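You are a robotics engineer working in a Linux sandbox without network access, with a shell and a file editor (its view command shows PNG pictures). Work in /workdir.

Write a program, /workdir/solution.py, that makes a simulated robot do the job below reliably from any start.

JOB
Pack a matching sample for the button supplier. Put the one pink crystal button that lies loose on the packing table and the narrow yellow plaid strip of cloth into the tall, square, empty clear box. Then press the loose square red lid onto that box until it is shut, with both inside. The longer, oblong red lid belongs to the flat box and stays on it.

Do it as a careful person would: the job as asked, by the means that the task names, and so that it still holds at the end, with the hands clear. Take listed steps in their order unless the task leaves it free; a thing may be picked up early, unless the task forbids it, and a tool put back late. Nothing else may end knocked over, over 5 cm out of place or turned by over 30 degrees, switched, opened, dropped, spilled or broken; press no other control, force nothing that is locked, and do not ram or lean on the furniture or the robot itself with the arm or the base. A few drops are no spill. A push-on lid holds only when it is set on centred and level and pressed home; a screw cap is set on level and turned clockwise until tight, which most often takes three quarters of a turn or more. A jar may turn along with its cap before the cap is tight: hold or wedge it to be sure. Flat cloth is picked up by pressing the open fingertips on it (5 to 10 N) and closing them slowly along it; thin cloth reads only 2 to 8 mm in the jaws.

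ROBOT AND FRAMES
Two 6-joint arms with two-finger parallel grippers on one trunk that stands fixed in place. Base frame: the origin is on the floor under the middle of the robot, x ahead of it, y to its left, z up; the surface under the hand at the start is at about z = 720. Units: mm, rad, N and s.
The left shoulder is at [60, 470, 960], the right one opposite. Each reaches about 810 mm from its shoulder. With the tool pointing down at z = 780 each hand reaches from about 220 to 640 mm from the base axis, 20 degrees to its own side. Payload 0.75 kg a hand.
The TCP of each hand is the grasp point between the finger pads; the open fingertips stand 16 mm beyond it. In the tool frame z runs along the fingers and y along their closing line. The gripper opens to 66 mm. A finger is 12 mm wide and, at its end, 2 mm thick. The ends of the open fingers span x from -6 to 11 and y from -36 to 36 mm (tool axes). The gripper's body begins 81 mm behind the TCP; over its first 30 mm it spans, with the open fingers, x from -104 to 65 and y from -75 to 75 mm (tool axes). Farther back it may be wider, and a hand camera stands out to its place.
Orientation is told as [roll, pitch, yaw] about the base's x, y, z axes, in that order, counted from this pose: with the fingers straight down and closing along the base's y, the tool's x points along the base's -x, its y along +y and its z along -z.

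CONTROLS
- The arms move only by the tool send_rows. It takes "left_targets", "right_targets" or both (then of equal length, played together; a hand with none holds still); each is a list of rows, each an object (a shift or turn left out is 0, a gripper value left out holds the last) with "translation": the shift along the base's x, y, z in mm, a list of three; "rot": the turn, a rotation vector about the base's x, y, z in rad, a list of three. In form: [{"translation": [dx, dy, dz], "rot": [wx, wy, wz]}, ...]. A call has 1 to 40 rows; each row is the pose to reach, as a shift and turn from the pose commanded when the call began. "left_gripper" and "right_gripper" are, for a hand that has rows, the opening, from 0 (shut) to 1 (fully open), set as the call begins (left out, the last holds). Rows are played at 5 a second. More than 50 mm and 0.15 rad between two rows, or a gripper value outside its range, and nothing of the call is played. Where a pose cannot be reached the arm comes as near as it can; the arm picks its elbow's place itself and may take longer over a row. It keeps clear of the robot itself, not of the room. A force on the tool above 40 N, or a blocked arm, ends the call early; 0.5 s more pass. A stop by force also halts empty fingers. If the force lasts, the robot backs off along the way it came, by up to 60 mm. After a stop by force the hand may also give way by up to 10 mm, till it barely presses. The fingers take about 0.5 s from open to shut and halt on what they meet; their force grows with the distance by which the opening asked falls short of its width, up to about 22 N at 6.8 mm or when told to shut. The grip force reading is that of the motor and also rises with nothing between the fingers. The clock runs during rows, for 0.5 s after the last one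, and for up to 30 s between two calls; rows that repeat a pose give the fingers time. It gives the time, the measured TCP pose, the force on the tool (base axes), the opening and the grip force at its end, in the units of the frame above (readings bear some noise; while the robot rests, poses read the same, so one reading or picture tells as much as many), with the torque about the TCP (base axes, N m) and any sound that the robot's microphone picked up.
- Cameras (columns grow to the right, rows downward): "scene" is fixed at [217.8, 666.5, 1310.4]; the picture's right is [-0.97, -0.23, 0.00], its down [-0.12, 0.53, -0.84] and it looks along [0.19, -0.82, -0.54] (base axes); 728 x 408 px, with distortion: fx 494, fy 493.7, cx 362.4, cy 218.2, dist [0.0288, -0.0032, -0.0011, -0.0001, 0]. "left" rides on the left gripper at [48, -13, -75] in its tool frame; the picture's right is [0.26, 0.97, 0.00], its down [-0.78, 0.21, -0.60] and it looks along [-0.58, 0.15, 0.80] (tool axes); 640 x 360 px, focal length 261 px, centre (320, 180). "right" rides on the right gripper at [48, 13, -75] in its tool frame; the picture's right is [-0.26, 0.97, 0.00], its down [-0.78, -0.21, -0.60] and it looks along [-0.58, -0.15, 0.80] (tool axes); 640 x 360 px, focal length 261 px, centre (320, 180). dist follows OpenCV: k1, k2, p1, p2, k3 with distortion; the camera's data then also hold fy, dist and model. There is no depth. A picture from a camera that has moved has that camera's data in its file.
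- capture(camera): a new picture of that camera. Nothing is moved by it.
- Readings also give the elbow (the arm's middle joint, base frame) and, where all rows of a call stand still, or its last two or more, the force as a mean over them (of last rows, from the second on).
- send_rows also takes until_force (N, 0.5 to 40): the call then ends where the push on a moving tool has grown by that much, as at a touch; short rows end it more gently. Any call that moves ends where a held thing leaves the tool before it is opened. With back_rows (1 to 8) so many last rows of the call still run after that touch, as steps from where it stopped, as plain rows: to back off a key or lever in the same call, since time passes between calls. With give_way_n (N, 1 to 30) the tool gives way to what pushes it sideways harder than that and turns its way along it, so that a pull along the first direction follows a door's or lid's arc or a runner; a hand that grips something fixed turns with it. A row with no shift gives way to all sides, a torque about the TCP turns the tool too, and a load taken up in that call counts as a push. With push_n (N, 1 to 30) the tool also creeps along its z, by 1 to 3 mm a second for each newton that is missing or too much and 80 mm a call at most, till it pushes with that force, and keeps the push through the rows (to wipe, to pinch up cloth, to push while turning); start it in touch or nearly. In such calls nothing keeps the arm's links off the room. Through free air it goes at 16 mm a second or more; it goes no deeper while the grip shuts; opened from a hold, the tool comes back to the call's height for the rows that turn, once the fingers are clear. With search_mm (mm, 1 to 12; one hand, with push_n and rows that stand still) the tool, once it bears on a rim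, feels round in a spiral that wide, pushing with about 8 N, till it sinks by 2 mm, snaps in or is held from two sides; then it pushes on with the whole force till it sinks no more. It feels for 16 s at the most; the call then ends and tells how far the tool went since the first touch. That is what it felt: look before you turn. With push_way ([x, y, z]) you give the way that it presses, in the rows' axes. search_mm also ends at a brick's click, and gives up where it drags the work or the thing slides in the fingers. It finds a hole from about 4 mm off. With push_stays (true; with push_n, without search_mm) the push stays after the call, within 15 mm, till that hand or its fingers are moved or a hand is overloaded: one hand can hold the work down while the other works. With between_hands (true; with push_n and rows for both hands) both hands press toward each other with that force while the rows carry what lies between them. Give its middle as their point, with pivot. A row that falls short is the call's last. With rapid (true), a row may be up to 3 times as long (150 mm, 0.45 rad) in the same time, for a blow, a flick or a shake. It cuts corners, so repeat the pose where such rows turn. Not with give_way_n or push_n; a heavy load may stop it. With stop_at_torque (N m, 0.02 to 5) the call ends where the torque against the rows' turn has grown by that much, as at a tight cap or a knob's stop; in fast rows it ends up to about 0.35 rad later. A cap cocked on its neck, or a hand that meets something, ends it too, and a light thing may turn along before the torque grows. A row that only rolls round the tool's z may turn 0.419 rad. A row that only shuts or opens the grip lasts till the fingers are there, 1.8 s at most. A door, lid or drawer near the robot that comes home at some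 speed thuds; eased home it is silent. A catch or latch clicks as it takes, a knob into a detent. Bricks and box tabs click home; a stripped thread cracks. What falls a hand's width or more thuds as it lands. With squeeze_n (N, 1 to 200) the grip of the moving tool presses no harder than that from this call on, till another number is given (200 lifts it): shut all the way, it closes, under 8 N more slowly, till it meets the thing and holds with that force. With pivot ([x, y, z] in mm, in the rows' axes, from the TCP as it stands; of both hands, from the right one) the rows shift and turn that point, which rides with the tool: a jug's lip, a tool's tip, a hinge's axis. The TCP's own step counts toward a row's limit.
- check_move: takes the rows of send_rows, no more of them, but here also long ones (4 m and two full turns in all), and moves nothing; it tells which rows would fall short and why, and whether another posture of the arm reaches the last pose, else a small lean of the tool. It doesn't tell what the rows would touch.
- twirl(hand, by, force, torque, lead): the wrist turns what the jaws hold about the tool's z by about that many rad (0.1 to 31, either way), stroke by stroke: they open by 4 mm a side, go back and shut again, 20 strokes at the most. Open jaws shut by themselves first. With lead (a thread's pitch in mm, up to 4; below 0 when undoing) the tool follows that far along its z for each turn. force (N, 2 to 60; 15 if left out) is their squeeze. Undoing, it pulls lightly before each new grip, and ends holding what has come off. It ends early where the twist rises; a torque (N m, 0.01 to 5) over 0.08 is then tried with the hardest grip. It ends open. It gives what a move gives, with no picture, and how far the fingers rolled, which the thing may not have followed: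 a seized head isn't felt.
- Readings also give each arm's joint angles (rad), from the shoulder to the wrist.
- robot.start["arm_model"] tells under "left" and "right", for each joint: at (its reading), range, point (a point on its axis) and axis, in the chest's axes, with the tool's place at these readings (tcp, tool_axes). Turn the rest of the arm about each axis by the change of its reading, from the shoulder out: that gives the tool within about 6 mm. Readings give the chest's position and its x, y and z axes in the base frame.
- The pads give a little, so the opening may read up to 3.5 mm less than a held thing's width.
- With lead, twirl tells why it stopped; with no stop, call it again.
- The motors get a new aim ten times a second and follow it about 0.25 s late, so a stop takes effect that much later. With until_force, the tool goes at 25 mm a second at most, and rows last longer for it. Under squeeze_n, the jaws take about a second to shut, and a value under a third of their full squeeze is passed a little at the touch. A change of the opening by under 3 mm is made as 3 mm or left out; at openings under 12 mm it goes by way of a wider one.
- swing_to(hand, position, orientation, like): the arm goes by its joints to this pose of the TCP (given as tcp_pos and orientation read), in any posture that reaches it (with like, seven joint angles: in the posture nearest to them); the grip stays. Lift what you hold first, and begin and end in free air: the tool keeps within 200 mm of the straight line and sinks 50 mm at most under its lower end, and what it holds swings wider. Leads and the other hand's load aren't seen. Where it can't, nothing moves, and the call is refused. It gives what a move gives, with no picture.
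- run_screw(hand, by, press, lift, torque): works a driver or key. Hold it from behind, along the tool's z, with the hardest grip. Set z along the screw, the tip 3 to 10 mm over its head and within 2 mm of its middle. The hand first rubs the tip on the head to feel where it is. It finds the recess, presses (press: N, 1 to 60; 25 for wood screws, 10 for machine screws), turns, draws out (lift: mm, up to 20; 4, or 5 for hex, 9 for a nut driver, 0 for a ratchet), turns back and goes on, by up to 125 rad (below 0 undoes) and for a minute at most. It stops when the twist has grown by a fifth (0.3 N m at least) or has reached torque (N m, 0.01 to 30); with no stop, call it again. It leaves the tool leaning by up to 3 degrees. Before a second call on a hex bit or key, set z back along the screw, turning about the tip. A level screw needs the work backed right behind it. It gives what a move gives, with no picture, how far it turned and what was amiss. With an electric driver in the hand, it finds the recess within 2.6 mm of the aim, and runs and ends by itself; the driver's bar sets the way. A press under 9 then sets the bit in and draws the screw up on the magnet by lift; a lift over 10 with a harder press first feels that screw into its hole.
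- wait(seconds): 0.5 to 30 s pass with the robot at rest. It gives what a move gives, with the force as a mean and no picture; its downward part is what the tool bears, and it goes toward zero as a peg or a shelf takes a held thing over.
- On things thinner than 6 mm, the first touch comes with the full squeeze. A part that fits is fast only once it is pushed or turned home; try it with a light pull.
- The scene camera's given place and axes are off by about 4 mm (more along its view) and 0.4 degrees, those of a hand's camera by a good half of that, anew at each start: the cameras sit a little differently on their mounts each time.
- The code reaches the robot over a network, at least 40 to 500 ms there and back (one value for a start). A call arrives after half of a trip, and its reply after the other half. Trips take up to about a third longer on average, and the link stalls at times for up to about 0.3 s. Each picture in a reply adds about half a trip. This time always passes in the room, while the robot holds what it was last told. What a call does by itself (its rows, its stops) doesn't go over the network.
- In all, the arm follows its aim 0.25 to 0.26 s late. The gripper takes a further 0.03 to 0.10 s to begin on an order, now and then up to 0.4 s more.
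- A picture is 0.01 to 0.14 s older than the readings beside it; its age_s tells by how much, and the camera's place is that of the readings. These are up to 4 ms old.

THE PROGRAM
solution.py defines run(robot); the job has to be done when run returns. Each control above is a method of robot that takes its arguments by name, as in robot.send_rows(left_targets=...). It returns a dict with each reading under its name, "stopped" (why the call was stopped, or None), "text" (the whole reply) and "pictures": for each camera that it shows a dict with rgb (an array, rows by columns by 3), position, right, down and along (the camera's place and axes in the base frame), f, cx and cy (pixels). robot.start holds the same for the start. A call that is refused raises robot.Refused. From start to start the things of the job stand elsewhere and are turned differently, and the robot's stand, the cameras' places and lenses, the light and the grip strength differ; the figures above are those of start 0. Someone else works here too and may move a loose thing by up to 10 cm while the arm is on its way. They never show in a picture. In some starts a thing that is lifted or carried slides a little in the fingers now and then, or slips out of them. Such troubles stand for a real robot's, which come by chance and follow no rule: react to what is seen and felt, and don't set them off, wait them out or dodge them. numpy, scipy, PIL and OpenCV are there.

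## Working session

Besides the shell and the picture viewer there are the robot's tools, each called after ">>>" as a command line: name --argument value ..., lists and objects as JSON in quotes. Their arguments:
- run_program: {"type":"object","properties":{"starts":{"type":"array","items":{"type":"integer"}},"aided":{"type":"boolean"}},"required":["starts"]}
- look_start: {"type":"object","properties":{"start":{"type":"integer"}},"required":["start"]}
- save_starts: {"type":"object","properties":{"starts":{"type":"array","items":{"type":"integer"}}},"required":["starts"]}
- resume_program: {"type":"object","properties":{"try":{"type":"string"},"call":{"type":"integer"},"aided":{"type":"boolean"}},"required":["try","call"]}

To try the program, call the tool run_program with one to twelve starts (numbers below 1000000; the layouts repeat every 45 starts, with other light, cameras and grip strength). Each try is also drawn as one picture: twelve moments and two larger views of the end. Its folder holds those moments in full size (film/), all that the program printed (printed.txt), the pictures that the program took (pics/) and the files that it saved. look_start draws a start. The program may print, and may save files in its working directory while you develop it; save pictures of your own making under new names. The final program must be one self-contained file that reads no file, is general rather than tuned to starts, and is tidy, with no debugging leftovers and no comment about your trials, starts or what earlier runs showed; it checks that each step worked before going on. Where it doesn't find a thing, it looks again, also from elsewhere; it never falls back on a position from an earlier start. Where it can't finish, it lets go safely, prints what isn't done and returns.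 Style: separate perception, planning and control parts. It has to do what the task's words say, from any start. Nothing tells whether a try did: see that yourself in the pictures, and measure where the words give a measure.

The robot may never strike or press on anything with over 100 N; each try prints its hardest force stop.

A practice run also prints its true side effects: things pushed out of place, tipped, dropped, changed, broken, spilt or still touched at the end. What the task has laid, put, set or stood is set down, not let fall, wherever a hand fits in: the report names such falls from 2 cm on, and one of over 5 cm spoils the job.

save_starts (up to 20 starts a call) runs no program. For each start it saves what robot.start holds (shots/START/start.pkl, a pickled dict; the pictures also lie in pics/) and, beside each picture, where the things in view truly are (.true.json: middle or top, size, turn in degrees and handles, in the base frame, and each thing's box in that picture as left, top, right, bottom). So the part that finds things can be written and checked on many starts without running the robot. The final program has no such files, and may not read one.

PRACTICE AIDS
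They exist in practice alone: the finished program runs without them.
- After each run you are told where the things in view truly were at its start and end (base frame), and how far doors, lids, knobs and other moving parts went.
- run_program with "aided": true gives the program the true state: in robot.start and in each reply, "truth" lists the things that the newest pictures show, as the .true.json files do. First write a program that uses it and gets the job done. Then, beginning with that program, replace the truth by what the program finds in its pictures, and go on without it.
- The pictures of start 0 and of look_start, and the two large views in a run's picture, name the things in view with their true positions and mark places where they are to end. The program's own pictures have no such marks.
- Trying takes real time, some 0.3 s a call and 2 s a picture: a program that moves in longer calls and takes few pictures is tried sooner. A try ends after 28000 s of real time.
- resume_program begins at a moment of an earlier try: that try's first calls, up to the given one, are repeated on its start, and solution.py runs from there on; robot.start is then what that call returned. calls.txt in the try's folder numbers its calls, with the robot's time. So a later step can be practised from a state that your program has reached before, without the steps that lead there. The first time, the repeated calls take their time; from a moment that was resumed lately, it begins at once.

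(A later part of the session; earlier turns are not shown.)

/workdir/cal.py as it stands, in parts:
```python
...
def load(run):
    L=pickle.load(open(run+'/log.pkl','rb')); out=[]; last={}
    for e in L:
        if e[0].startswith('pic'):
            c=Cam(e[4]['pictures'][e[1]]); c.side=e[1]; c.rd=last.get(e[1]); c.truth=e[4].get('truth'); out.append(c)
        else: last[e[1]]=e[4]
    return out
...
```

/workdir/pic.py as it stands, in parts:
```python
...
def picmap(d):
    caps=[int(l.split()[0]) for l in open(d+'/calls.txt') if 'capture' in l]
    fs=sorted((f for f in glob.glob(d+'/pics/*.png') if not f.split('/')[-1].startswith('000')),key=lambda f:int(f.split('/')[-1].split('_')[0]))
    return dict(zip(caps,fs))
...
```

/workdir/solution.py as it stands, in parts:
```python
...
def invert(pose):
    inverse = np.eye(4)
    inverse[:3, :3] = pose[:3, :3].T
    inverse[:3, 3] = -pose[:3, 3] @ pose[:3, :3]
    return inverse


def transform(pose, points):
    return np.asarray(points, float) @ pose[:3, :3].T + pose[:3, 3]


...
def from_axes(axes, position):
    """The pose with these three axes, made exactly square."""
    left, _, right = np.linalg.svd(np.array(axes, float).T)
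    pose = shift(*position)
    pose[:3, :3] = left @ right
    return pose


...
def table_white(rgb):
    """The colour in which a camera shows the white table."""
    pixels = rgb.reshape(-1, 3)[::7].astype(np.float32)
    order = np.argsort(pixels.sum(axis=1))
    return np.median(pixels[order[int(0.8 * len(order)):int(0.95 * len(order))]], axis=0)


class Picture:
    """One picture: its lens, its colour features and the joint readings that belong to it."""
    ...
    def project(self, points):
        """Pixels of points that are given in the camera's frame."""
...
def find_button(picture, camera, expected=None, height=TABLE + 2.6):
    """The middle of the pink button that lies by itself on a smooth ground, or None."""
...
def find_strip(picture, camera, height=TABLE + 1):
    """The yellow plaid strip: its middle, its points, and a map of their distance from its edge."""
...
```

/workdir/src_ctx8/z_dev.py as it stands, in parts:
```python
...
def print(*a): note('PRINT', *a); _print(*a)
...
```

>>> run_program --starts '[201,214,227,240,253,266,279,292,305,318,331,344]'

```text
start 201: the program ran to its end; ended at 313 s after 190 calls; force stops 0; side effects: none; picture: runs/047_start201/film.png
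truly, at the start (base frame, mm): crystal button middle [389.0, 302.0, 723.0], turned 129.0 degrees; tall lidded box middle [452.0, 77.0, 766.0], turned 106.0 degrees; plaid strip middle [426.0, 247.0, 721.0], its own corners [[383.0, 273.0, 721.0], [416.0, 204.0, 724.0], [451.0, 218.0, 721.0], [445.0, 254.0, 721.0]], 100% lying open; lid middle [397.0, -130.0, 791.0], turned -90.0 degrees; lid middle [440.0, -120.0, 779.0], turned 0.0 degrees; flat button box middle [440.0, -120.0, 750.0], turned 0.0 degrees; lilac crystal button middle [553.0, 237.0, 723.0], turned -6.0 degrees; lilac crystal button middle [564.0, 211.0, 723.0], turned 26.0 degrees; lilac crystal button middle [566.0, 230.0, 723.0], turned 4.0 degrees; lilac crystal button middle [567.0, 246.0, 723.0], turned -76.0 degrees; lilac crystal button middle [578.0, 218.0, 723.0], turned 86.0 degrees; small zip bag middle [584.0, 237.0, 724.0], its own corners [[532.0, 246.0, 725.0], [556.0, 192.0, 725.0], [637.0, 227.0, 722.0], [612.0, 282.0, 721.0]], 100% lying open; lilac crystal button middle [581.0, 251.0, 723.0], turned -36.0 degrees; lilac crystal button middle [586.0, 237.0, 723.0], turned -86.0 degrees; lilac crystal button middle [595.0, 225.0, 723.0], turned -28.0 degrees; lilac crystal button middle [484.0, 424.0, 729.0], turned 42.0 degrees
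truly, at the end (base frame, mm): tall lidded box middle [455.0, 68.0, 766.0], turned 105.0 degrees; lilac crystal button middle [475.0, 434.0, 728.0], turned 84.0 degrees; lilac crystal button middle [474.0, 449.0, 728.0], turned 55.0 degrees; lilac crystal button middle [484.0, 424.0, 729.0], turned 42.0 degrees; lilac crystal button middle [489.0, 437.0, 729.0], turned -66.0 degrees; lilac crystal button middle [488.0, 450.0, 730.0], turned 84.0 degrees; lilac crystal button middle [498.0, 426.0, 732.0], turned -13.0 degrees; narrow zip bag of seven lilac buttons middle [504.0, 438.0, 735.0], its own corners [[457.0, 461.0, 730.0], [460.0, 409.0, 729.0], [553.0, 414.0, 738.0], [549.0, 467.0, 739.0]], 100% lying open; lilac crystal button middle [501.0, 445.0, 732.0], turned -43.0 degrees; lilac crystal button middle [507.0, 432.0, 727.0], turned -59.0 degrees; narrow zip bag of lilac buttons and one blue middle [508.0, 438.0, 727.0], its own corners [[556.0, 414.0, 729.0], [553.0, 467.0, 729.0], [460.0, 462.0, 726.0], [463.0, 409.0, 725.0]], 100% lying open; narrow zip bag of eight lilac buttons middle [500.0, 492.0, 734.0], its own corners [[547.0, 468.0, 728.0], [544.0, 521.0, 729.0], [452.0, 516.0, 738.0], [455.0, 463.0, 737.0]], 100% lying open; lilac crystal button middle [499.0, 494.0, 733.0], turned -33.0 degrees; oblong tub middle [502.0, 492.0, 745.0], turned -87.0 degrees; crystal button middle [509.0, 452.0, 727.0], turned 48.0 degrees; lilac crystal button middle [521.0, 429.0, 727.0], turned 77.0 degrees
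Done: the box is packed and shut.

start 214: the program ran to its end; ended at 339 s after 193 calls; force stops 0; side effects: none; picture: runs/047_start214/film.png
truly, at the start (base frame, mm): crystal button middle [251.0, 283.0, 723.0], turned 22.0 degrees; tall lidded box middle [398.0, 107.0, 766.0], turned 7.0 degrees; plaid strip middle [426.0, 297.0, 721.0], its own corners [[383.0, 323.0, 721.0], [416.0, 254.0, 724.0], [451.0, 268.0, 721.0], [445.0, 304.0, 721.0]], 100% lying open; lid middle [397.0, -80.0, 791.0], turned -90.0 degrees; lid middle [440.0, -70.0, 779.0], turned 0.0 degrees; flat button box middle [440.0, -70.0, 750.0], turned 0.0 degrees; square tub middle [590.0, -230.0, 754.0], turned -90.0 degrees; lilac crystal button middle [553.0, 287.0, 723.0], turned -6.0 degrees
truly, at the end (base frame, mm): lilac crystal button middle [475.0, 484.0, 728.0], turned 84.0 degrees; lilac crystal button middle [474.0, 499.0, 728.0], turned 55.0 degrees; narrow zip bag of seven lilac buttons middle [504.0, 488.0, 735.0], its own corners [[457.0, 511.0, 730.0], [460.0, 459.0, 729.0], [553.0, 464.0, 738.0], [549.0, 517.0, 739.0]], 100% lying open; narrow zip bag of lilac buttons and one blue middle [508.0, 488.0, 727.0], its own corners [[556.0, 464.0, 729.0], [553.0, 517.0, 729.0], [460.0, 512.0, 726.0], [463.0, 459.0, 725.0]], 100% lying open; lid middle [401.0, 99.0, 813.0], turned -174.0 degrees; oblong tub middle [502.0, 542.0, 745.0], turned -87.0 degrees; lilac crystal button middle [553.0, 287.0, 723.0], turned -6.0 degrees; narrow zip bag middle [581.0, 425.0, 722.0], its own corners [[541.0, 455.0, 721.0], [537.0, 400.0, 722.0], [617.0, 395.0, 723.0], [621.0, 450.0, 721.0]], 100% lying open; lilac crystal button middle [567.0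, 296.0, 723.0], turned -76.0 degrees; lilac crystal button middle [566.0, 280.0, 723.0], turned 4.0 degrees; lilac crystal button middle [564.0, 261.0, 723.0], turned 26.0 degrees; lilac crystal button middle [581.0, 301.0, 723.0], turned -36.0 degrees; small zip bag middle [584.0, 287.0, 724.0], its own corners [[532.0, 296.0, 725.0], [556.0, 242.0, 725.0], [637.0, 277.0, 722.0], [612.0, 332.0, 721.0]], 100% lying open; lilac crystal button middle [578.0, 268.0, 723.0], turned 86.0 degrees; lilac crystal button middle [586.0, 287.0, 723.0], turned -86.0 degrees; lilac crystal button middle [596.0, 275.0, 723.0], turned -28.0 degrees
Done: the box is packed and shut.

start 227: the program ran to its end; ended at 324 s after 204 calls; force stops 0; side effects: none; picture: runs/047_start227/film.png
truly, at the start (base frame, mm): crystal button middle [335.0, 68.0, 723.0], turned 110.0 degrees; tall lidded box middle [521.0, 65.0, 766.0], turned 4.0 degrees; plaid strip middle [426.0, 247.0, 721.0], its own corners [[383.0, 273.0, 721.0], [416.0, 204.0, 724.0], [451.0, 218.0, 721.0], [445.0, 254.0, 721.0]], 100% lying open; lid middle [397.0, -130.0, 791.0], turned -90.0 degrees; lid middle [440.0, -120.0, 779.0], turned 0.0 degrees; flat button box middle [440.0, -120.0, 750.0], turned 0.0 degrees; square tub middle [590.0, -280.0, 754.0], turned -90.0 degrees
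truly, at the end (base frame, mm): tall lidded box middle [522.0, 61.0, 766.0], turned 3.0 degrees; plaid strip middle [521.0, 45.0, 727.0], its own corners [[513.0, 63.0, 725.0], [480.0, 40.0, 728.0], [508.0, 13.0, 725.0], [539.0, 34.0, 725.0]], 100% lying open; lilac crystal button middle [475.0, 434.0, 728.0], turned 84.0 degrees; lilac crystal button middle [474.0, 449.0, 728.0], turned 55.0 degrees; lilac crystal button middle [484.0, 424.0, 729.0], turned 42.0 degrees; lilac crystal button middle [489.0, 437.0, 729.0], turned -66.0 degrees; crystal button middle [473.0, 484.0, 727.0], turned -24.0 degrees; lilac crystal button middle [488.0, 450.0, 730.0], turned 84.0 degrees; lilac crystal button middle [498.0, 426.0, 732.0], turned -13.0 degrees; narrow zip bag of seven lilac buttons middle [504.0, 438.0, 735.0], its own corners [[457.0, 461.0, 730.0], [460.0, 409.0, 729.0], [553.0, 414.0, 738.0], [549.0, 467.0, 739.0]], 100% lying open; crystal button middle [474.0, 499.0, 727.0], turned -37.0 degrees; lilac crystal button middle [501.0, 445.0, 732.0], turned -43.0 degrees; lilac crystal button middle [501.0, 480.0, 733.0], turned -53.0 degrees; crystal button middle [491.0, 484.0, 727.0], turned 5.0 degrees; narrow zip bag of eight lilac buttons middle [500.0, 492.0, 734.0], its own corners [[547.0, 468.0, 728.0], [544.0, 521.0, 729.0], [452.0, 516.0, 738.0], [455.0, 463.0, 737.0]], 100% lying open; lilac crystal button middle [507.0, 432.0, 727.0], turned -59.0 degrees
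Done: the box is packed and shut.

start 240: the program ran to its end; ended at 299 s after 190 calls; force stops 0; side effects: none; picture: runs/047_start240/film.png
truly, at the start (base frame, mm): crystal button middle [327.0, 201.0, 723.0], turned 14.0 degrees; tall lidded box middle [381.0, 36.0, 766.0], turned -78.0 degrees; plaid strip middle [426.0, 197.0, 721.0], its own corners [[383.0, 223.0, 721.0], [416.0, 154.0, 724.0], [451.0, 168.0, 721.0], [445.0, 204.0, 721.0]], 100% lying open; lid middle [397.0, -180.0, 791.0], turned -90.0 degrees; lid middle [440.0, -170.0, 779.0], turned 0.0 degrees; flat button box middle [440.0, -170.0, 750.0], turned 0.0 degrees; lilac crystal button middle [553.0, 187.0, 723.0], turned -6.0 degrees; lilac crystal button middle [564.0, 161.0, 723.0], turned 26.0 degrees; lilac crystal button middle [566.0, 180.0, 723.0], turned 4.0 degrees; lilac crystal button middle [567.0, 196.0, 723.0], turned -76.0 degrees; lilac crystal button middle [578.0, 168.0, 723.0], turned 86.0 degrees; small zip bag middle [584.0, 187.0, 724.0], its own corners [[532.0, 196.0, 725.0], [556.0, 142.0, 725.0], [637.0, 177.0, 722.0], [612.0, 232.0, 721.0]], 100% lying open; lilac crystal button middle [581.0, 201.0, 723.0], turned -36.0 degrees; lilac crystal button middle [586.0, 187.0, 723.0], turned -86.0 degrees; lilac crystal button middle [595.0, 175.0, 723.0], turned -28.0 degrees; square tub middle [590.0, -330.0, 754.0], turned -90.0 degrees
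truly, at the end (base frame, mm): tall lidded box middle [377.0, 34.0, 766.0], turned -78.0 degrees; oblong tub middle [502.0, 442.0, 745.0], turned -87.0 degrees; lid middle [439.0, -172.0, 779.0], turned 1.0 degrees; lilac crystal button middle [538.0, 376.0, 727.0], turned -25.0 degrees; flat button box middle [439.0, -172.0, 750.0], turned 1.0 degrees; square tub middle [590.0, -330.0, 754.0], turned -90.0 degrees; narrow zip bag middle [581.0, 325.0, 722.0], its own corners [[541.0, 355.0, 721.0], [537.0, 300.0, 722.0], [617.0, 295.0, 723.0], [621.0, 350.0, 721.0]], 100% lying open; lid middle [377.0, 34.0, 813.0], turned 102.0 degrees; lilac crystal button middle [553.0, 187.0, 723.0], turned -6.0 degrees; medium zip bag middle [625.0, 339.0, 721.0], its own corners [[587.0, 295.0, 720.0], [653.0, 289.0, 722.0], [662.0, 380.0, 720.0], [597.0, 387.0, 720.0]], 100% lying open
Done: the box is packed and shut.

start 253: the program ran to its end; ended at 293 s after 188 calls; force stops 0; side effects: none; picture: runs/047_start253/film.png
truly, at the start (base frame, mm): crystal button middle [340.0, 207.0, 723.0], turned -177.0 degrees; tall lidded box middle [388.0, 4.0, 766.0], turned -137.0 degrees; plaid strip middle [426.0, 197.0, 721.0], its own corners [[383.0, 223.0, 721.0], [416.0, 154.0, 724.0], [451.0, 168.0, 721.0], [445.0, 204.0, 721.0]], 100% lying open; lid middle [397.0, -180.0, 791.0], turned -90.0 degrees; lid middle [440.0, -170.0, 779.0], turned 0.0 degrees; flat button box middle [440.0, -170.0, 750.0], turned 0.0 degrees
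truly, at the end (base frame, mm): tall lidded box middle [391.0, -1.0, 766.0], turned -136.0 degrees; plaid strip middle [381.0, -4.0, 727.0], its own corners [[343.0, 13.0, 724.0], [361.0, -36.0, 727.0], [398.0, -29.0, 725.0], [404.0, 2.0, 731.0]], 100% lying open; lid middle [441.0, -170.0, 779.0], turned 0.0 degrees; flat button box middle [441.0, -170.0, 750.0], turned 0.0 degrees; square tub middle [590.0, -330.0, 754.0], turned -90.0 degrees; narrow zip bag middle [581.0, 325.0, 722.0], its own corners [[541.0, 355.0, 721.0], [537.0, 301.0, 722.0], [617.0, 295.0, 723.0], [621.0, 350.0, 721.0]], 100% lying open; lilac crystal button middle [552.0, 187.0, 723.0], turned -6.0 degrees; medium zip bag middle [625.0, 339.0, 721.0], its own corners [[587.0, 296.0, 720.0], [653.0, 289.0, 722.0], [662.0, 380.0, 720.0], [597.0, 387.0, 720.0]], 100% lying open
Done: the box is packed and shut.

start 266: the program ran to its end; ended at 338 s after 202 calls; force stops 0; side effects: none; picture: runs/047_start266/film.png
truly, at the start (base frame, mm): crystal button middle [369.0, 242.0, 723.0], turned -136.0 degrees; tall lidded box middle [598.0, 68.0, 766.0], turned 101.0 degrees; plaid strip middle [476.0, 247.0, 721.0], its own corners [[433.0, 273.0, 721.0], [466.0, 204.0, 724.0], [501.0, 218.0, 721.0], [495.0, 254.0, 721.0]], 100% lying open; lid middle [447.0, -130.0, 791.0], turned -90.0 degrees; lid middle [490.0, -120.0, 779.0], turned 0.0 degrees; flat button box middle [490.0, -120.0, 750.0], turned 0.0 degrees; lilac crystal button middle [602.0, 237.0, 723.0], turned -6.0 degrees
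truly, at the end (base frame, mm): tall lidded box middle [600.0, 68.0, 766.0], turned 101.0 degrees; lid middle [490.0, -123.0, 779.0], turned 2.0 degrees; flat button box middle [490.0, -123.0, 750.0], turned 2.0 degrees; narrow zip bag middle [631.0, 375.0, 722.0], its own corners [[591.0, 405.0, 721.0], [587.0, 351.0, 722.0], [667.0, 345.0, 723.0], [671.0, 400.0, 721.0]], 100% lying open
Trying again: the box is no longer where it was.
Trying again: the left hand was stopped: stopped in row 18 (left hand): the held thing left the tool; the commanded pose is now the measured one.
Done: the box is packed and shut.

start 279: the program ran to its end; ended at 273 s after 175 calls; force stops 0; side effects: none; picture: runs/047_start279/film.png
truly, at the start (base frame, mm): crystal button middle [346.0, 253.0, 723.0], turned -25.0 degrees; tall lidded box middle [329.0, 31.0, 766.0], turned 53.0 degrees; plaid strip middle [426.0, 247.0, 721.0], its own corners [[383.0, 273.0, 721.0], [416.0, 204.0, 724.0], [451.0, 218.0, 721.0], [445.0, 254.0, 721.0]], 100% lying open; lid middle [397.0, -130.0, 791.0], turned -90.0 degrees; lid middle [440.0, -120.0, 779.0], turned 0.0 degrees; flat button box middle [440.0, -120.0, 750.0], turned 0.0 degrees; lilac crystal button middle [553.0, 237.0, 723.0], turned -6.0 degrees; lilac crystal button middle [564.0, 211.0, 723.0], turned 26.0 degrees; lilac crystal button middle [566.0, 230.0, 723.0], turned 4.0 degrees; lilac crystal button middle [567.0, 246.0, 723.0], turned -76.0 degrees; lilac crystal button middle [578.0, 218.0, 723.0], turned 86.0 degrees; small zip bag middle [584.0, 237.0, 724.0], its own corners [[532.0, 246.0, 725.0], [556.0, 192.0, 725.0], [637.0, 227.0, 722.0], [612.0, 282.0, 721.0]],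 100% lying open; lilac crystal button middle [581.0, 251.0, 723.0], turned -36.0 degrees; lilac crystal button middle [586.0, 237.0, 723.0], turned -86.0 degrees; square tub middle [590.0, -280.0, 754.0], turned -90.0 degrees; lilac crystal button middle [595.0, 225.0, 723.0], turned -28.0 degrees
truly, at the end (base frame, mm): tall lidded box middle [313.0, 38.0, 766.0], turned 52.0 degrees; lid middle [440.0, -120.0, 779.0], turned 0.0 degrees; narrow zip bag middle [581.0, 375.0, 722.0], its own corners [[541.0, 405.0, 721.0], [537.0, 350.0, 722.0], [617.0, 345.0, 723.0], [621.0, 400.0, 721.0]], 100% lying open; lid middle [313.0, 38.0, 813.0], turned 142.0 degrees; flat button box middle [440.0, -120.0, 750.0], turned 0.0 degrees; square tub middle [590.0, -280.0, 754.0], turned -90.0 degrees; lilac crystal button middle [553.0, 237.0, 723.0], turned -6.0 degrees; lilac crystal button middle [567.0, 246.0, 723.0], turned -76.0 degrees; lilac crystal button middle [566.0, 230.0, 723.0], turned 4.0 degrees; lilac crystal button middle [581.0, 251.0, 723.0], turned -36.0 degrees; lilac crystal button middle [564.0, 211.0, 723.0], turned 26.0 degrees; small zip bag middle [584.0, 237.0, 724.0], its own corners [[532.0, 246.0, 725.0], [556.0, 192.0, 725.0], [637.0, 227.0, 722.0], [612.0, 282.0, 721.0]], 100% lying open; medium zip bag middle [625.0, 389.0, 721.0], its own corners [[587.0, 345.0, 720.0], [653.0, 339.0, 722.0], [662.0, 430.0, 720.0], [597.0, 437.0, 720.0]], 100% lying open
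Done: the box is packed and shut.

start 292: the program ran to its end; ended at 367 s after 190 calls; force stops 0; side effects: none; picture: runs/047_start292/film.png
truly, at the start (base frame, mm): crystal button middle [403.0, 158.0, 723.0], turned -143.0 degrees; tall lidded box middle [509.0, 98.0, 766.0], turned -168.0 degrees; plaid strip middle [426.0, 297.0, 721.0], its own corners [[383.0, 323.0, 721.0], [416.0, 254.0, 724.0], [451.0, 268.0, 721.0], [445.0, 304.0, 721.0]], 100% lying open; lilac crystal button middle [552.0, 287.0, 723.0], turned -6.0 degrees; lilac crystal button middle [564.0, 262.0, 723.0], turned 26.0 degrees; lilac crystal button middle [566.0, 280.0, 723.0], turned 5.0 degrees; lilac crystal button middle [567.0, 297.0, 723.0], turned -76.0 degrees; lilac crystal button middle [578.0, 268.0, 723.0], turned 86.0 degrees; lid middle [397.0, -80.0, 791.0], turned -90.0 degrees; small zip bag middle [584.0, 287.0, 724.0], its own corners [[532.0, 296.0, 725.0], [556.0, 242.0, 725.0], [637.0, 278.0, 722.0], [612.0, 332.0, 721.0]], 100% lying open; lilac crystal button middle [581.0, 301.0, 723.0], turned -36.0 degrees; lilac crystal button middle [586.0, 287.0, 723.0], turned -86.0 degrees; lilac crystal button middle [595.0, 275.0, 723.0], turned -28.0 degrees; lid middle [440.0, -70.0, 779.0], turned 0.0 degrees; lilac crystal button middle [484.0, 474.0, 729.0], turned 42.0 degrees; lilac crystal button middle [498.0, 476.0, 732.0], turned -13.0 degrees
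truly, at the end (base frame, mm): tall lidded box middle [509.0, 87.0, 766.0], turned -169.0 degrees; lilac crystal button middle [475.0, 484.0, 728.0], turned 84.0 degrees; lilac crystal button middle [474.0, 499.0, 728.0], turned 55.0 degrees; lilac crystal button middle [489.0, 487.0, 729.0], turned -66.0 degrees; lilac crystal button middle [488.0, 500.0, 730.0], turned 84.0 degrees; narrow zip bag of seven lilac buttons middle [504.0, 488.0, 735.0], its own corners [[457.0, 511.0, 730.0], [460.0, 459.0, 729.0], [553.0, 464.0, 738.0], [549.0, 517.0, 739.0]], 100% lying open; lilac crystal button middle [501.0, 495.0, 732.0], turned -43.0 degrees; crystal button middle [473.0, 534.0, 727.0], turned -24.0 degrees; narrow zip bag of lilac buttons and one blue middle [508.0, 488.0, 727.0], its own corners [[556.0, 464.0, 729.0], [553.0, 517.0, 729.0], [460.0, 512.0, 726.0], [463.0, 459.0, 725.0]], 100% lying open; crystal button middle [474.0, 549.0, 727.0], turned -37.0 degrees; lilac crystal button middle [501.0, 530.0, 733.0], turned -53.0 degrees; crystal button middle [491.0, 534.0, 727.0], turned 5.0 degrees; narrow zip bag of eight lilac buttons middle [500.0, 542.0, 734.0], its own corners [[547.0, 518.0, 728.0], [544.0, 571.0, 729.0], [452.0, 566.0, 738.0], [455.0, 513.0, 737.0]], 100% lying open; lilac crystal button middle [499.0, 544.0, 733.0], turned -33.0 degrees; oblong tub middle [502.0, 543.0, 745.0], turned -87.0 degrees; crystal button middle [488.0, 551.0, 727.0], turned -80.0 degrees
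Done: the box is packed and shut.

start 305: the program ran to its end; ended at 334 s after 213 calls; force stops 0; side effects: none; picture: runs/047_start305/film.png
truly, at the start (base frame, mm): crystal button middle [483.0, 193.0, 723.0], turned 112.0 degrees; tall lidded box middle [510.0, 86.0, 766.0], turned 70.0 degrees; plaid strip middle [476.0, 297.0, 721.0], its own corners [[433.0, 323.0, 721.0], [466.0, 254.0, 724.0], [501.0, 268.0, 721.0], [495.0, 304.0, 721.0]], 100% lying open; lid middle [447.0, -80.0, 791.0], turned -90.0 degrees; lid middle [490.0, -70.0, 779.0], turned 0.0 degrees; flat button box middle [490.0, -70.0, 750.0], turned 0.0 degrees; square tub middle [640.0, -230.0, 754.0], turned -90.0 degrees
truly, at the end (base frame, mm): tall lidded box middle [514.0, 79.0, 766.0], turned 68.0 degrees; lilac crystal button middle [525.0, 484.0, 728.0], turned 84.0 degrees; lilac crystal button middle [534.0, 474.0, 729.0], turned 42.0 degrees; lilac crystal button middle [524.0, 499.0, 728.0], turned 55.0 degrees; lilac crystal button middle [539.0, 487.0, 729.0], turned -66.0 degrees; lilac crystal button middle [548.0, 476.0, 732.0], turned -13.0 degrees; lilac crystal button middle [538.0, 500.0, 730.0], turned 84.0 degrees; narrow zip bag of seven lilac buttons middle [554.0, 488.0, 735.0], its own corners [[507.0, 511.0, 730.0], [510.0, 459.0, 729.0], [603.0, 464.0, 738.0], [599.0, 517.0, 739.0]], 100% lying open; crystal button middle [523.0, 534.0, 727.0], turned -24.0 degrees; lilac crystal button middle [551.0, 495.0, 732.0], turned -43.0 degrees; lilac crystal button middle [557.0, 482.0, 727.0], turned -59.0 degrees; crystal button middle [524.0, 549.0, 727.0], turned -37.0 degrees; narrow zip bag of lilac buttons and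 one blue middle [558.0, 488.0, 727.0], its own corners [[606.0, 464.0, 729.0], [603.0, 517.0, 729.0], [510.0, 512.0, 726.0], [513.0, 459.0, 725.0]], 100% lying open; crystal button middle [541.0, 534.0, 727.0], turned 5.0 degrees; lilac crystal button middle [551.0, 530.0, 733.0], turned -53.0 degrees; crystal button middle [559.0, 502.0, 727.0], turned 48.0 degrees
Trying again: the right hand was stopped: stopped in row 16 (right hand): the held thing left the tool; the commanded pose is now the measured one.
Done: the box is packed and shut.

start 318: the program ran to its end; ended at 319 s after 183 calls; force stops 0; side effects: none; picture: runs/047_start318/film.png
truly, at the start (base frame, mm): crystal button middle [449.0, 107.0, 723.0], turned 98.0 degrees; tall lidded box middle [366.0, -21.0, 766.0], turned 67.0 degrees; plaid strip middle [426.0, 197.0, 721.0], its own corners [[383.0, 223.0, 721.0], [416.0, 154.0, 724.0], [451.0, 168.0, 721.0], [445.0, 204.0, 721.0]], 100% lying open; lid middle [397.0, -180.0, 791.0], turned -90.0 degrees; lid middle [440.0, -170.0, 779.0], turned 0.0 degrees; flat button box middle [440.0, -170.0, 750.0], turned 0.0 degrees; lilac crystal button middle [553.0, 187.0, 723.0], turned -6.0 degrees; lilac crystal button middle [564.0, 161.0, 723.0], turned 26.0 degrees; lilac crystal button middle [566.0, 180.0, 723.0], turned 4.0 degrees; lilac crystal button middle [567.0, 196.0, 723.0], turned -76.0 degrees; lilac crystal button middle [578.0, 168.0, 723.0], turned 86.0 degrees; small zip bag middle [584.0, 187.0, 724.0], its own corners [[532.0, 196.0, 725.0], [556.0, 142.0, 725.0], [637.0, 177.0, 722.0], [612.0, 232.0, 721.0]], 100% lying open; lilac crystal button middle [581.0, 201.0, 723.0], turned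 -36.0 degrees; lilac crystal button middle [586.0, 187.0, 723.0], turned -86.0 degrees; lilac crystal button middle [595.0, 175.0, 723.0], turned -28.0 degrees; lilac crystal button middle [475.0, 384.0, 728.0], turned 84.0 degrees
truly, at the end (base frame, mm): tall lidded box middle [375.0, -24.0, 766.0], turned 67.0 degrees; plaid strip middle [356.0, -28.0, 729.0], its own corners [[346.0, -54.0, 724.0], [333.0, -51.0, 727.0], [369.0, -39.0, 726.0], [370.0, -11.0, 737.0]], 85% lying open; lid middle [440.0, -172.0, 779.0], turned 1.0 degrees; flat button box middle [440.0, -172.0, 750.0], turned 1.0 degrees; square tub middle [590.0, -330.0, 754.0], turned -90.0 degrees; lid middle [375.0, -24.0, 813.0], turned 67.0 degrees; lilac crystal button middle [553.0, 187.0, 723.0], turned -6.0 degrees; lilac crystal button middle [567.0, 196.0, 723.0], turned -76.0 degrees
Done: the box is packed and shut.

start 331: the program ran to its end; ended at 373 s after 235 calls; force stops 1, the hardest at 40 N; side effects: none; picture: runs/047_start331/film.png
truly, at the start (base frame, mm): crystal button middle [351.0, 173.0, 723.0], turned -169.0 degrees; tall lidded box middle [346.0, 56.0, 766.0], turned -146.0 degrees; plaid strip middle [426.0, 247.0, 721.0], its own corners [[383.0, 273.0, 721.0], [416.0, 204.0, 724.0], [451.0, 218.0, 721.0], [445.0, 254.0, 721.0]], 100% lying open; lid middle [397.0, -130.0, 791.0], turned -90.0 degrees; lid middle [440.0, -120.0, 779.0], turned 0.0 degrees; flat button box middle [440.0, -120.0, 750.0], turned 0.0 degrees; lilac crystal button middle [553.0, 237.0, 723.0], turned -6.0 degrees; lilac crystal button middle [564.0, 211.0, 723.0], turned 26.0 degrees; lilac crystal button middle [566.0, 230.0, 723.0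], turned 4.0 degrees; lilac crystal button middle [567.0, 246.0, 723.0], turned -76.0 degrees
truly, at the end (base frame, mm): tall lidded box middle [352.0, 48.0, 766.0], turned -146.0 degrees; lilac crystal button middle [475.0, 434.0, 728.0], turned 84.0 degrees; lilac crystal button middle [474.0, 449.0, 728.0], turned 55.0 degrees; lilac crystal button middle [484.0, 424.0, 729.0], turned 42.0 degrees; lilac crystal button middle [489.0, 437.0, 729.0], turned -66.0 degrees; lilac crystal button middle [488.0, 450.0, 730.0], turned 84.0 degrees; crystal button middle [473.0, 484.0, 727.0], turned -24.0 degrees; lilac crystal button middle [498.0, 426.0, 732.0], turned -13.0 degrees; narrow zip bag of seven lilac buttons middle [504.0, 438.0, 735.0], its own corners [[457.0, 461.0, 730.0], [460.0, 409.0, 729.0], [553.0, 414.0, 738.0], [549.0, 467.0, 739.0]], 100% lying open; crystal button middle [474.0, 499.0, 727.0], turned -37.0 degrees; lilac crystal button middle [501.0, 445.0, 732.0], turned -43.0 degrees; lilac crystal button middle [501.0, 480.0, 733.0], turned -53.0 degrees; crystal button middle [491.0, 484.0, 727.0], turned 5.0 degrees; lilac crystal button middle [507.0, 432.0, 727.0], turned -59.0 degrees; narrow zip bag of eight lilac buttons middle [500.0, 492.0, 734.0], its own corners [[547.0, 468.0, 728.0], [544.0, 521.0, 729.0], [452.0, 516.0, 738.0], [455.0, 463.0, 737.0]], 100% lying open; lilac crystal button middle [499.0, 494.0, 733.0], turned -33.0 degrees
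Trying again: the left hand was stopped: stopped in row 2 (left hand): the held thing left the tool; the commanded pose is now the measured one.
Trying again: the left hand was stopped: stopped in row 2 (left hand): the held thing left the tool; the commanded pose is now the measured one.
Trying again: the left hand was stopped: stopped in row 1 (left hand): the force on the tool passed its limit at 40 N (the readings are from after the stop); the commanded pose is now the measured one.
Trying again: the left hand was stopped: stopped in row 15 (left hand): the held thing left the tool; the commanded pose is now the measured one.
Done: the box is packed and shut.

start 344: the program ran to its end; ended at 297 s after 187 calls; force stops 0; side effects: none; picture: runs/047_start344/film.png
truly, at the start (base frame, mm): crystal button middle [386.0, 187.0, 723.0], turned 135.0 degrees; tall lidded box middle [325.0, 71.0, 766.0], turned 67.0 degrees; plaid strip middle [426.0, 247.0, 721.0], its own corners [[383.0, 273.0, 721.0], [416.0, 204.0, 724.0], [451.0, 218.0, 721.0], [445.0, 254.0, 721.0]], 100% lying open; lid middle [397.0, -130.0, 791.0], turned -90.0 degrees; lid middle [440.0, -120.0, 779.0], turned 0.0 degrees; flat button box middle [440.0, -120.0, 750.0], turned 0.0 degrees; lilac crystal button middle [552.0, 237.0, 723.0], turned -6.0 degrees; lilac crystal button middle [564.0, 212.0, 723.0], turned 26.0 degrees; lilac crystal button middle [566.0, 230.0, 723.0], turned 5.0 degrees; lilac crystal button middle [567.0, 247.0, 723.0], turned -76.0 degrees; lilac crystal button middle [578.0, 218.0, 723.0], turned 86.0 degrees; small zip bag middle [584.0, 237.0, 724.0], its own corners [[532.0, 246.0, 725.0], [556.0, 192.0, 725.0],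 [637.0, 228.0, 722.0], [612.0, 282.0, 721.0]], 100% lying open; lilac crystal button middle [581.0, 251.0, 723.0], turned -36.0 degrees; lilac crystal button middle [586.0, 237.0, 723.0], turned -86.0 degrees; lilac crystal button middle [595.0, 225.0, 723.0], turned -28.0 degrees; square tub middle [590.0, -280.0, 754.0], turned -90.0 degrees
truly, at the end (base frame, mm): tall lidded box middle [326.0, 71.0, 766.0], turned 66.0 degrees; lilac crystal button middle [489.0, 437.0, 729.0], turned -66.0 degrees; lilac crystal button middle [488.0, 450.0, 730.0], turned 84.0 degrees; narrow zip bag of seven lilac buttons middle [504.0, 438.0, 735.0], its own corners [[457.0, 461.0, 730.0], [460.0, 409.0, 729.0], [553.0, 414.0, 738.0], [549.0, 467.0, 739.0]], 100% lying open; narrow zip bag of lilac buttons and one blue middle [508.0, 438.0, 727.0], its own corners [[556.0, 414.0, 729.0], [553.0, 467.0, 729.0], [460.0, 462.0, 726.0], [463.0, 409.0, 725.0]], 100% lying open; oblong tub middle [502.0, 493.0, 745.0], turned -87.0 degrees; lilac crystal button middle [521.0, 429.0, 727.0], turned 77.0 degrees; lilac crystal button middle [525.0, 452.0, 727.0], turned 53.0 degrees; lilac crystal button middle [537.0, 426.0, 727.0], turned -25.0 degrees; lilac crystal button middle [538.0, 442.0, 727.0], turned -63.0 degrees; lid middle [326.0, 71.0, 813.0], turned 67.0 degrees; lid middle [441.0, -120.0, 779.0], turned 0.0 degrees; narrow zip bag middle [581.0, 375.0, 722.0], its own corners [[541.0, 405.0, 721.0], [537.0, 351.0, 722.0], [617.0, 345.0, 723.0], [621.0, 400.0, 721.0]], 100% lying open; flat button box middle [441.0, -120.0, 750.0], turned 0.0 degrees; lilac crystal button middle [552.0, 237.0, 723.0], turned -6.0 degrees; square tub middle [590.0, -280.0, 754.0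], turned -90.0 degrees
Done: the box is packed and shut.
```

```bash
cd /workdir; md5sum solution.py; ls runs/047_start201 runs/047_start201/film; ls runs/047_start201/pics | tail -8; python3 -c "
from PIL import Image
print(Image.open('runs/047_start201/film.png').size)"
```

```text
b47e4faf84861d0020989823706823f2  solution.py
runs/047_start201:
calls.txt
film
film.png
pics
printed.txt
solution.py

runs/047_start201/film:
00_0s.png
01_12s.png
02_43s.png
03_62s.png
04_79s.png
05_103s.png
06_124s.png
07_155s.png
08_186s.png
09_220s.png
10_274s.png
11_313s.png
201_left.json
201_left.png
203_left.json
203_left.png
205_left.json
205_left.png
223_left.json
223_left.png
(1280, 1000)
```

View /workdir/runs/047_start331/film.png

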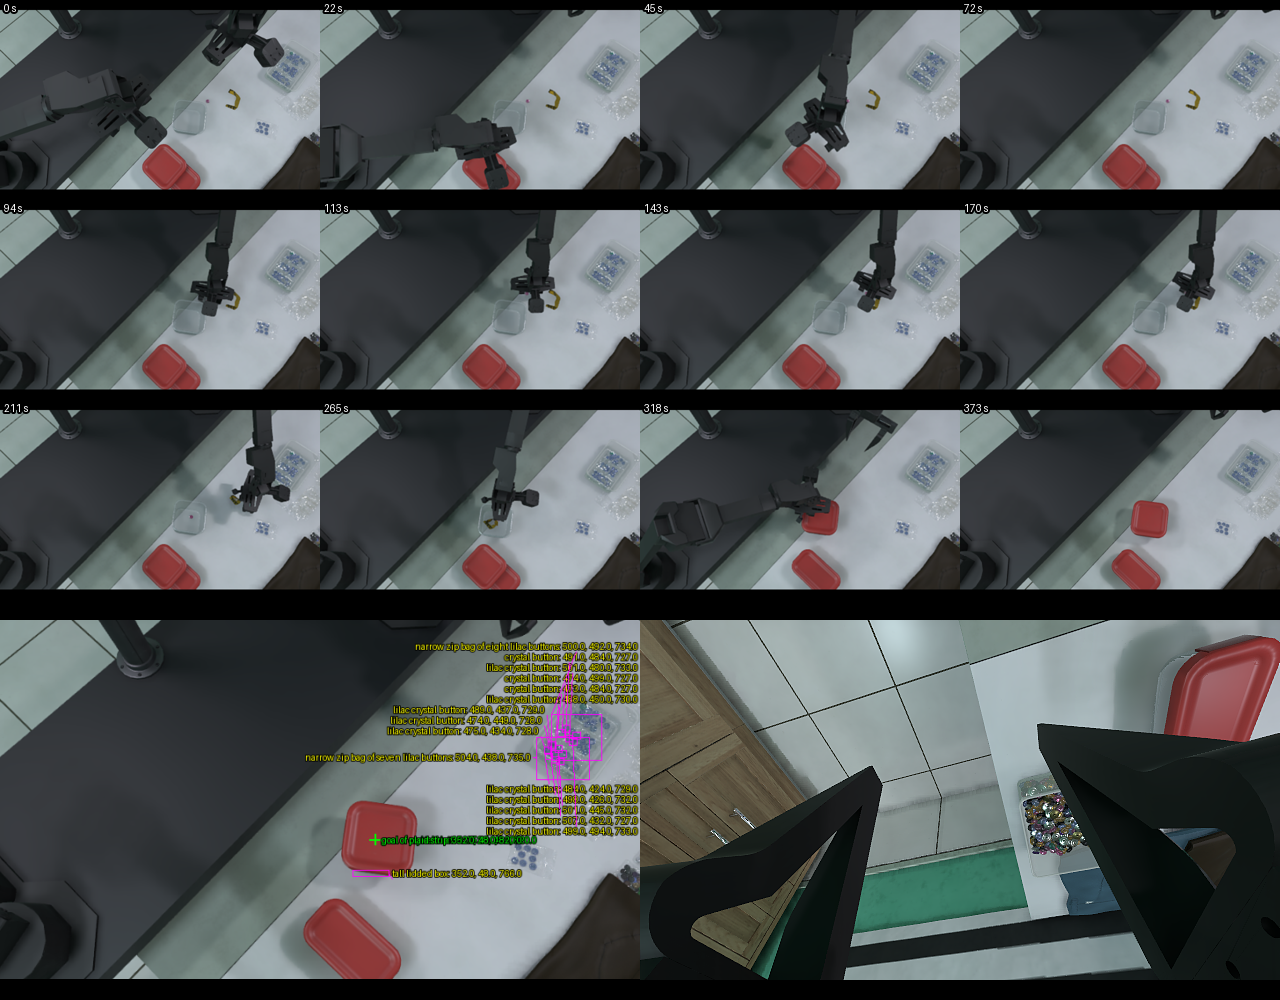

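```bash
cd /workdir; head -c 900 runs/047_start331/calls.txt; echo; echo ...; for d in runs/047_*; do echo $d $(grep -c -i snap $d/calls.txt) $(grep -c -i thud $d/calls.txt) $(ls $d/pics/*.png | wc -l); done; cat runs/047_start331/pics/$(ls runs/047_start331/pics | grep json | tail -1) | head -c 600; echo; cat pic.py
```

```text
1 2.2 s send_rows
2 4.5 s send_rows
3 4.7 s capture
4 6.0 s capture
5 8.6 s send_rows
6 8.8 s capture
7 11.9 s send_rows
8 12.1 s capture
9 16.0 s send_rows
10 16.1 s capture
11 22.2 s send_rows
12 22.3 s capture
13 26.2 s send_rows
14 26.4 s capture
15 31.0 s send_rows
16 31.2 s capture
17 34.4 s send_rows
18 34.6 s capture
19 38.4 s send_rows
20 42.0 s send_rows
21 42.2 s capture
22 44.6 s send_rows
23 44.8 s capture
24 47.7 s send_rows
25 47.8 s capture
26 49.7 s send_rows
27 49.9 s capture
28 51.7 s send_rows
29 51.9 s capture
30 53.9 s send_rows
31 54.1 s capture
32 57.3 s send_rows
33 57.5 s capture
34 61.3 s send_rows
35 61.5 s capture
36 65.8 s send_rows
37 66.0 s capture
38 69.2 s send_rows
39 69.4 s capture
40 71.8 s send_rows
41 75.1 s send_rows
42 75.3 s capture
43 78.3 s send_rows
44 80.6 s send_rows
45 80.8 s capture
46 82.4 s send_rows
47 82.6 s capture
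48 84.2 s send_rows
...
runs/047_start201 0 0 53
runs/047_start214 0 0 53
runs/047_start227 0 0 56
runs/047_start240 0 0 53
runs/047_start253 0 0 52
runs/047_start266 0 0 58
runs/047_start279 0 0 50
runs/047_start292 0 0 54
runs/047_start305 0 0 58
runs/047_start318 0 0 52
runs/047_start331 0 0 57
runs/047_start344 0 0 53
{"position": [258.5, 112.8, 1100.0], "right": [0.6541, 0.7528, 0.0739], "down": [0.5799, -0.5618, 0.59], "along": [0.4858, -0.3429, -0.804], "f": 260.6, "cx": 320.0, "cy": 180.0, "age_s": 0.032}
# python3 pic.py RUN scale call1 call2 ... -> v/a.png (raw pictures of these capture calls)
import sys,glob,cv2,numpy as np
def picmap(d):
    caps=[int(l.split()[0]) for l in open(d+'/calls.txt') if 'capture' in l]
    fs=sorted((f for f in glob.glob(d+'/pics/*.png') if not f.split('/')[-1].startswith('000')),key=lambda f:int(f.split('/')[-1].split('_')[0]))
    return dict(zip(caps,fs))
if __name__=='__main__':
    d=sorted(glob.glob(f'runs/{sys.argv[1]}*'))[0]; m=picmap(d); s=float(sys.argv[2]); ims=[]
    for c in sys.argv[3:]:
        im=cv2.resize(cv2.imread(m[int(c)]),(int(640*s),int(360*s)),interpolation=cv2.INTER_CUBIC); cv2.putText(im,c,(5,20),0,.6,(0,255,255),2); ims.append(im)
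    cols=max(1,min(len(ims),int(1600/(640*s)))); ims+=[ims[0]*0]*(-len(ims)%cols)
    cv2.imwrite('v/a.png',np.vstack([np.hstack(ims[i:i+cols]) for i in range(0,len(ims),cols)]))
```

```bash
cd /workdir; cat > verify.py <<'E'
# python3 verify.py RUN -> v/a.png (open box after packing), v/b.png (last film frame)
import sys,glob,json,cv2,numpy as np
import solution as S
from pic import picmap
tiles=[];ends=[]
for d in sorted(glob.glob(f'runs/{sys.argv[1]}_*')):
    m=picmap(d); best=None
    white={c:S.table_white(cv2.imread(f'{d}/pics/000_{c}.png')[...,::-1]) for c in ('left','right','scene') if glob.glob(f'{d}/pics/000_{c}.png')}
    for c in sorted(m,reverse=True):
        f=m[c]; cam=f.split('_')[-1][:-4]
        if cam=='scene': continue
        j=json.load(open(f[:-4]+'.json')); j['rgb']=cv2.imread(f)[...,::-1].copy()
        p=S.Picture(cam,j,None,white.get(cam,S.table_white(j['rgb']))); pose=S.from_axes([j['right'],j['down'],j['along']],j['position'])
        s=S.find_strip(p,pose)
        if s is None: continue
        b=S.find_button(p,pose,s.middle+[0,0,1.6])
        score=(b is not None and np.linalg.norm(b-s.middle)<70)*2+(j['along'][2]<-0.75)
        px=p.project(S.transform(S.invert(pose),s.middle))
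        if best is None or score>best[0]: best=(score,c,f,px)
        if best[0]==3 or c<best[1]-45: break
    _,c,f,px=best; im=cv2.copyMakeBorder(cv2.imread(f),90,90,90,90,0); x,y=(px+90).astype(int)
    t=cv2.resize(im[y-80:y+80,x-80:x+80],(400,400),interpolation=cv2.INTER_CUBIC); cv2.putText(t,f'{d.split("start")[-1]} call {c}',(5,20),0,.6,(0,0,255),2); tiles.append(t)
    e=cv2.imread(sorted(glob.glob(d+'/film/*.png'))[-1]); e=cv2.resize(e,(480,270),interpolation=cv2.INTER_AREA); cv2.putText(e,d.split("start")[-1],(5,20),0,.6,(0,255,255),2); ends.append(e)
for name,ims,cols in (('a',tiles,4),('b',ends,3)):
    ims+=[ims[0]*0]*(-len(ims)%cols)
    cv2.imwrite(f'v/{name}.png',np.vstack([np.hstack(ims[i:i+cols]) for i in range(0,len(ims),cols)]))
E
python3 verify.py 047 2>&1 | tail -5; ls -la v/a.png v/b.png
```

```text
-rw-r--r-- 1 agent agent 1832486 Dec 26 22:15 v/a.png
-rw-r--r-- 1 agent agent 1513707 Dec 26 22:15 v/b.png
```

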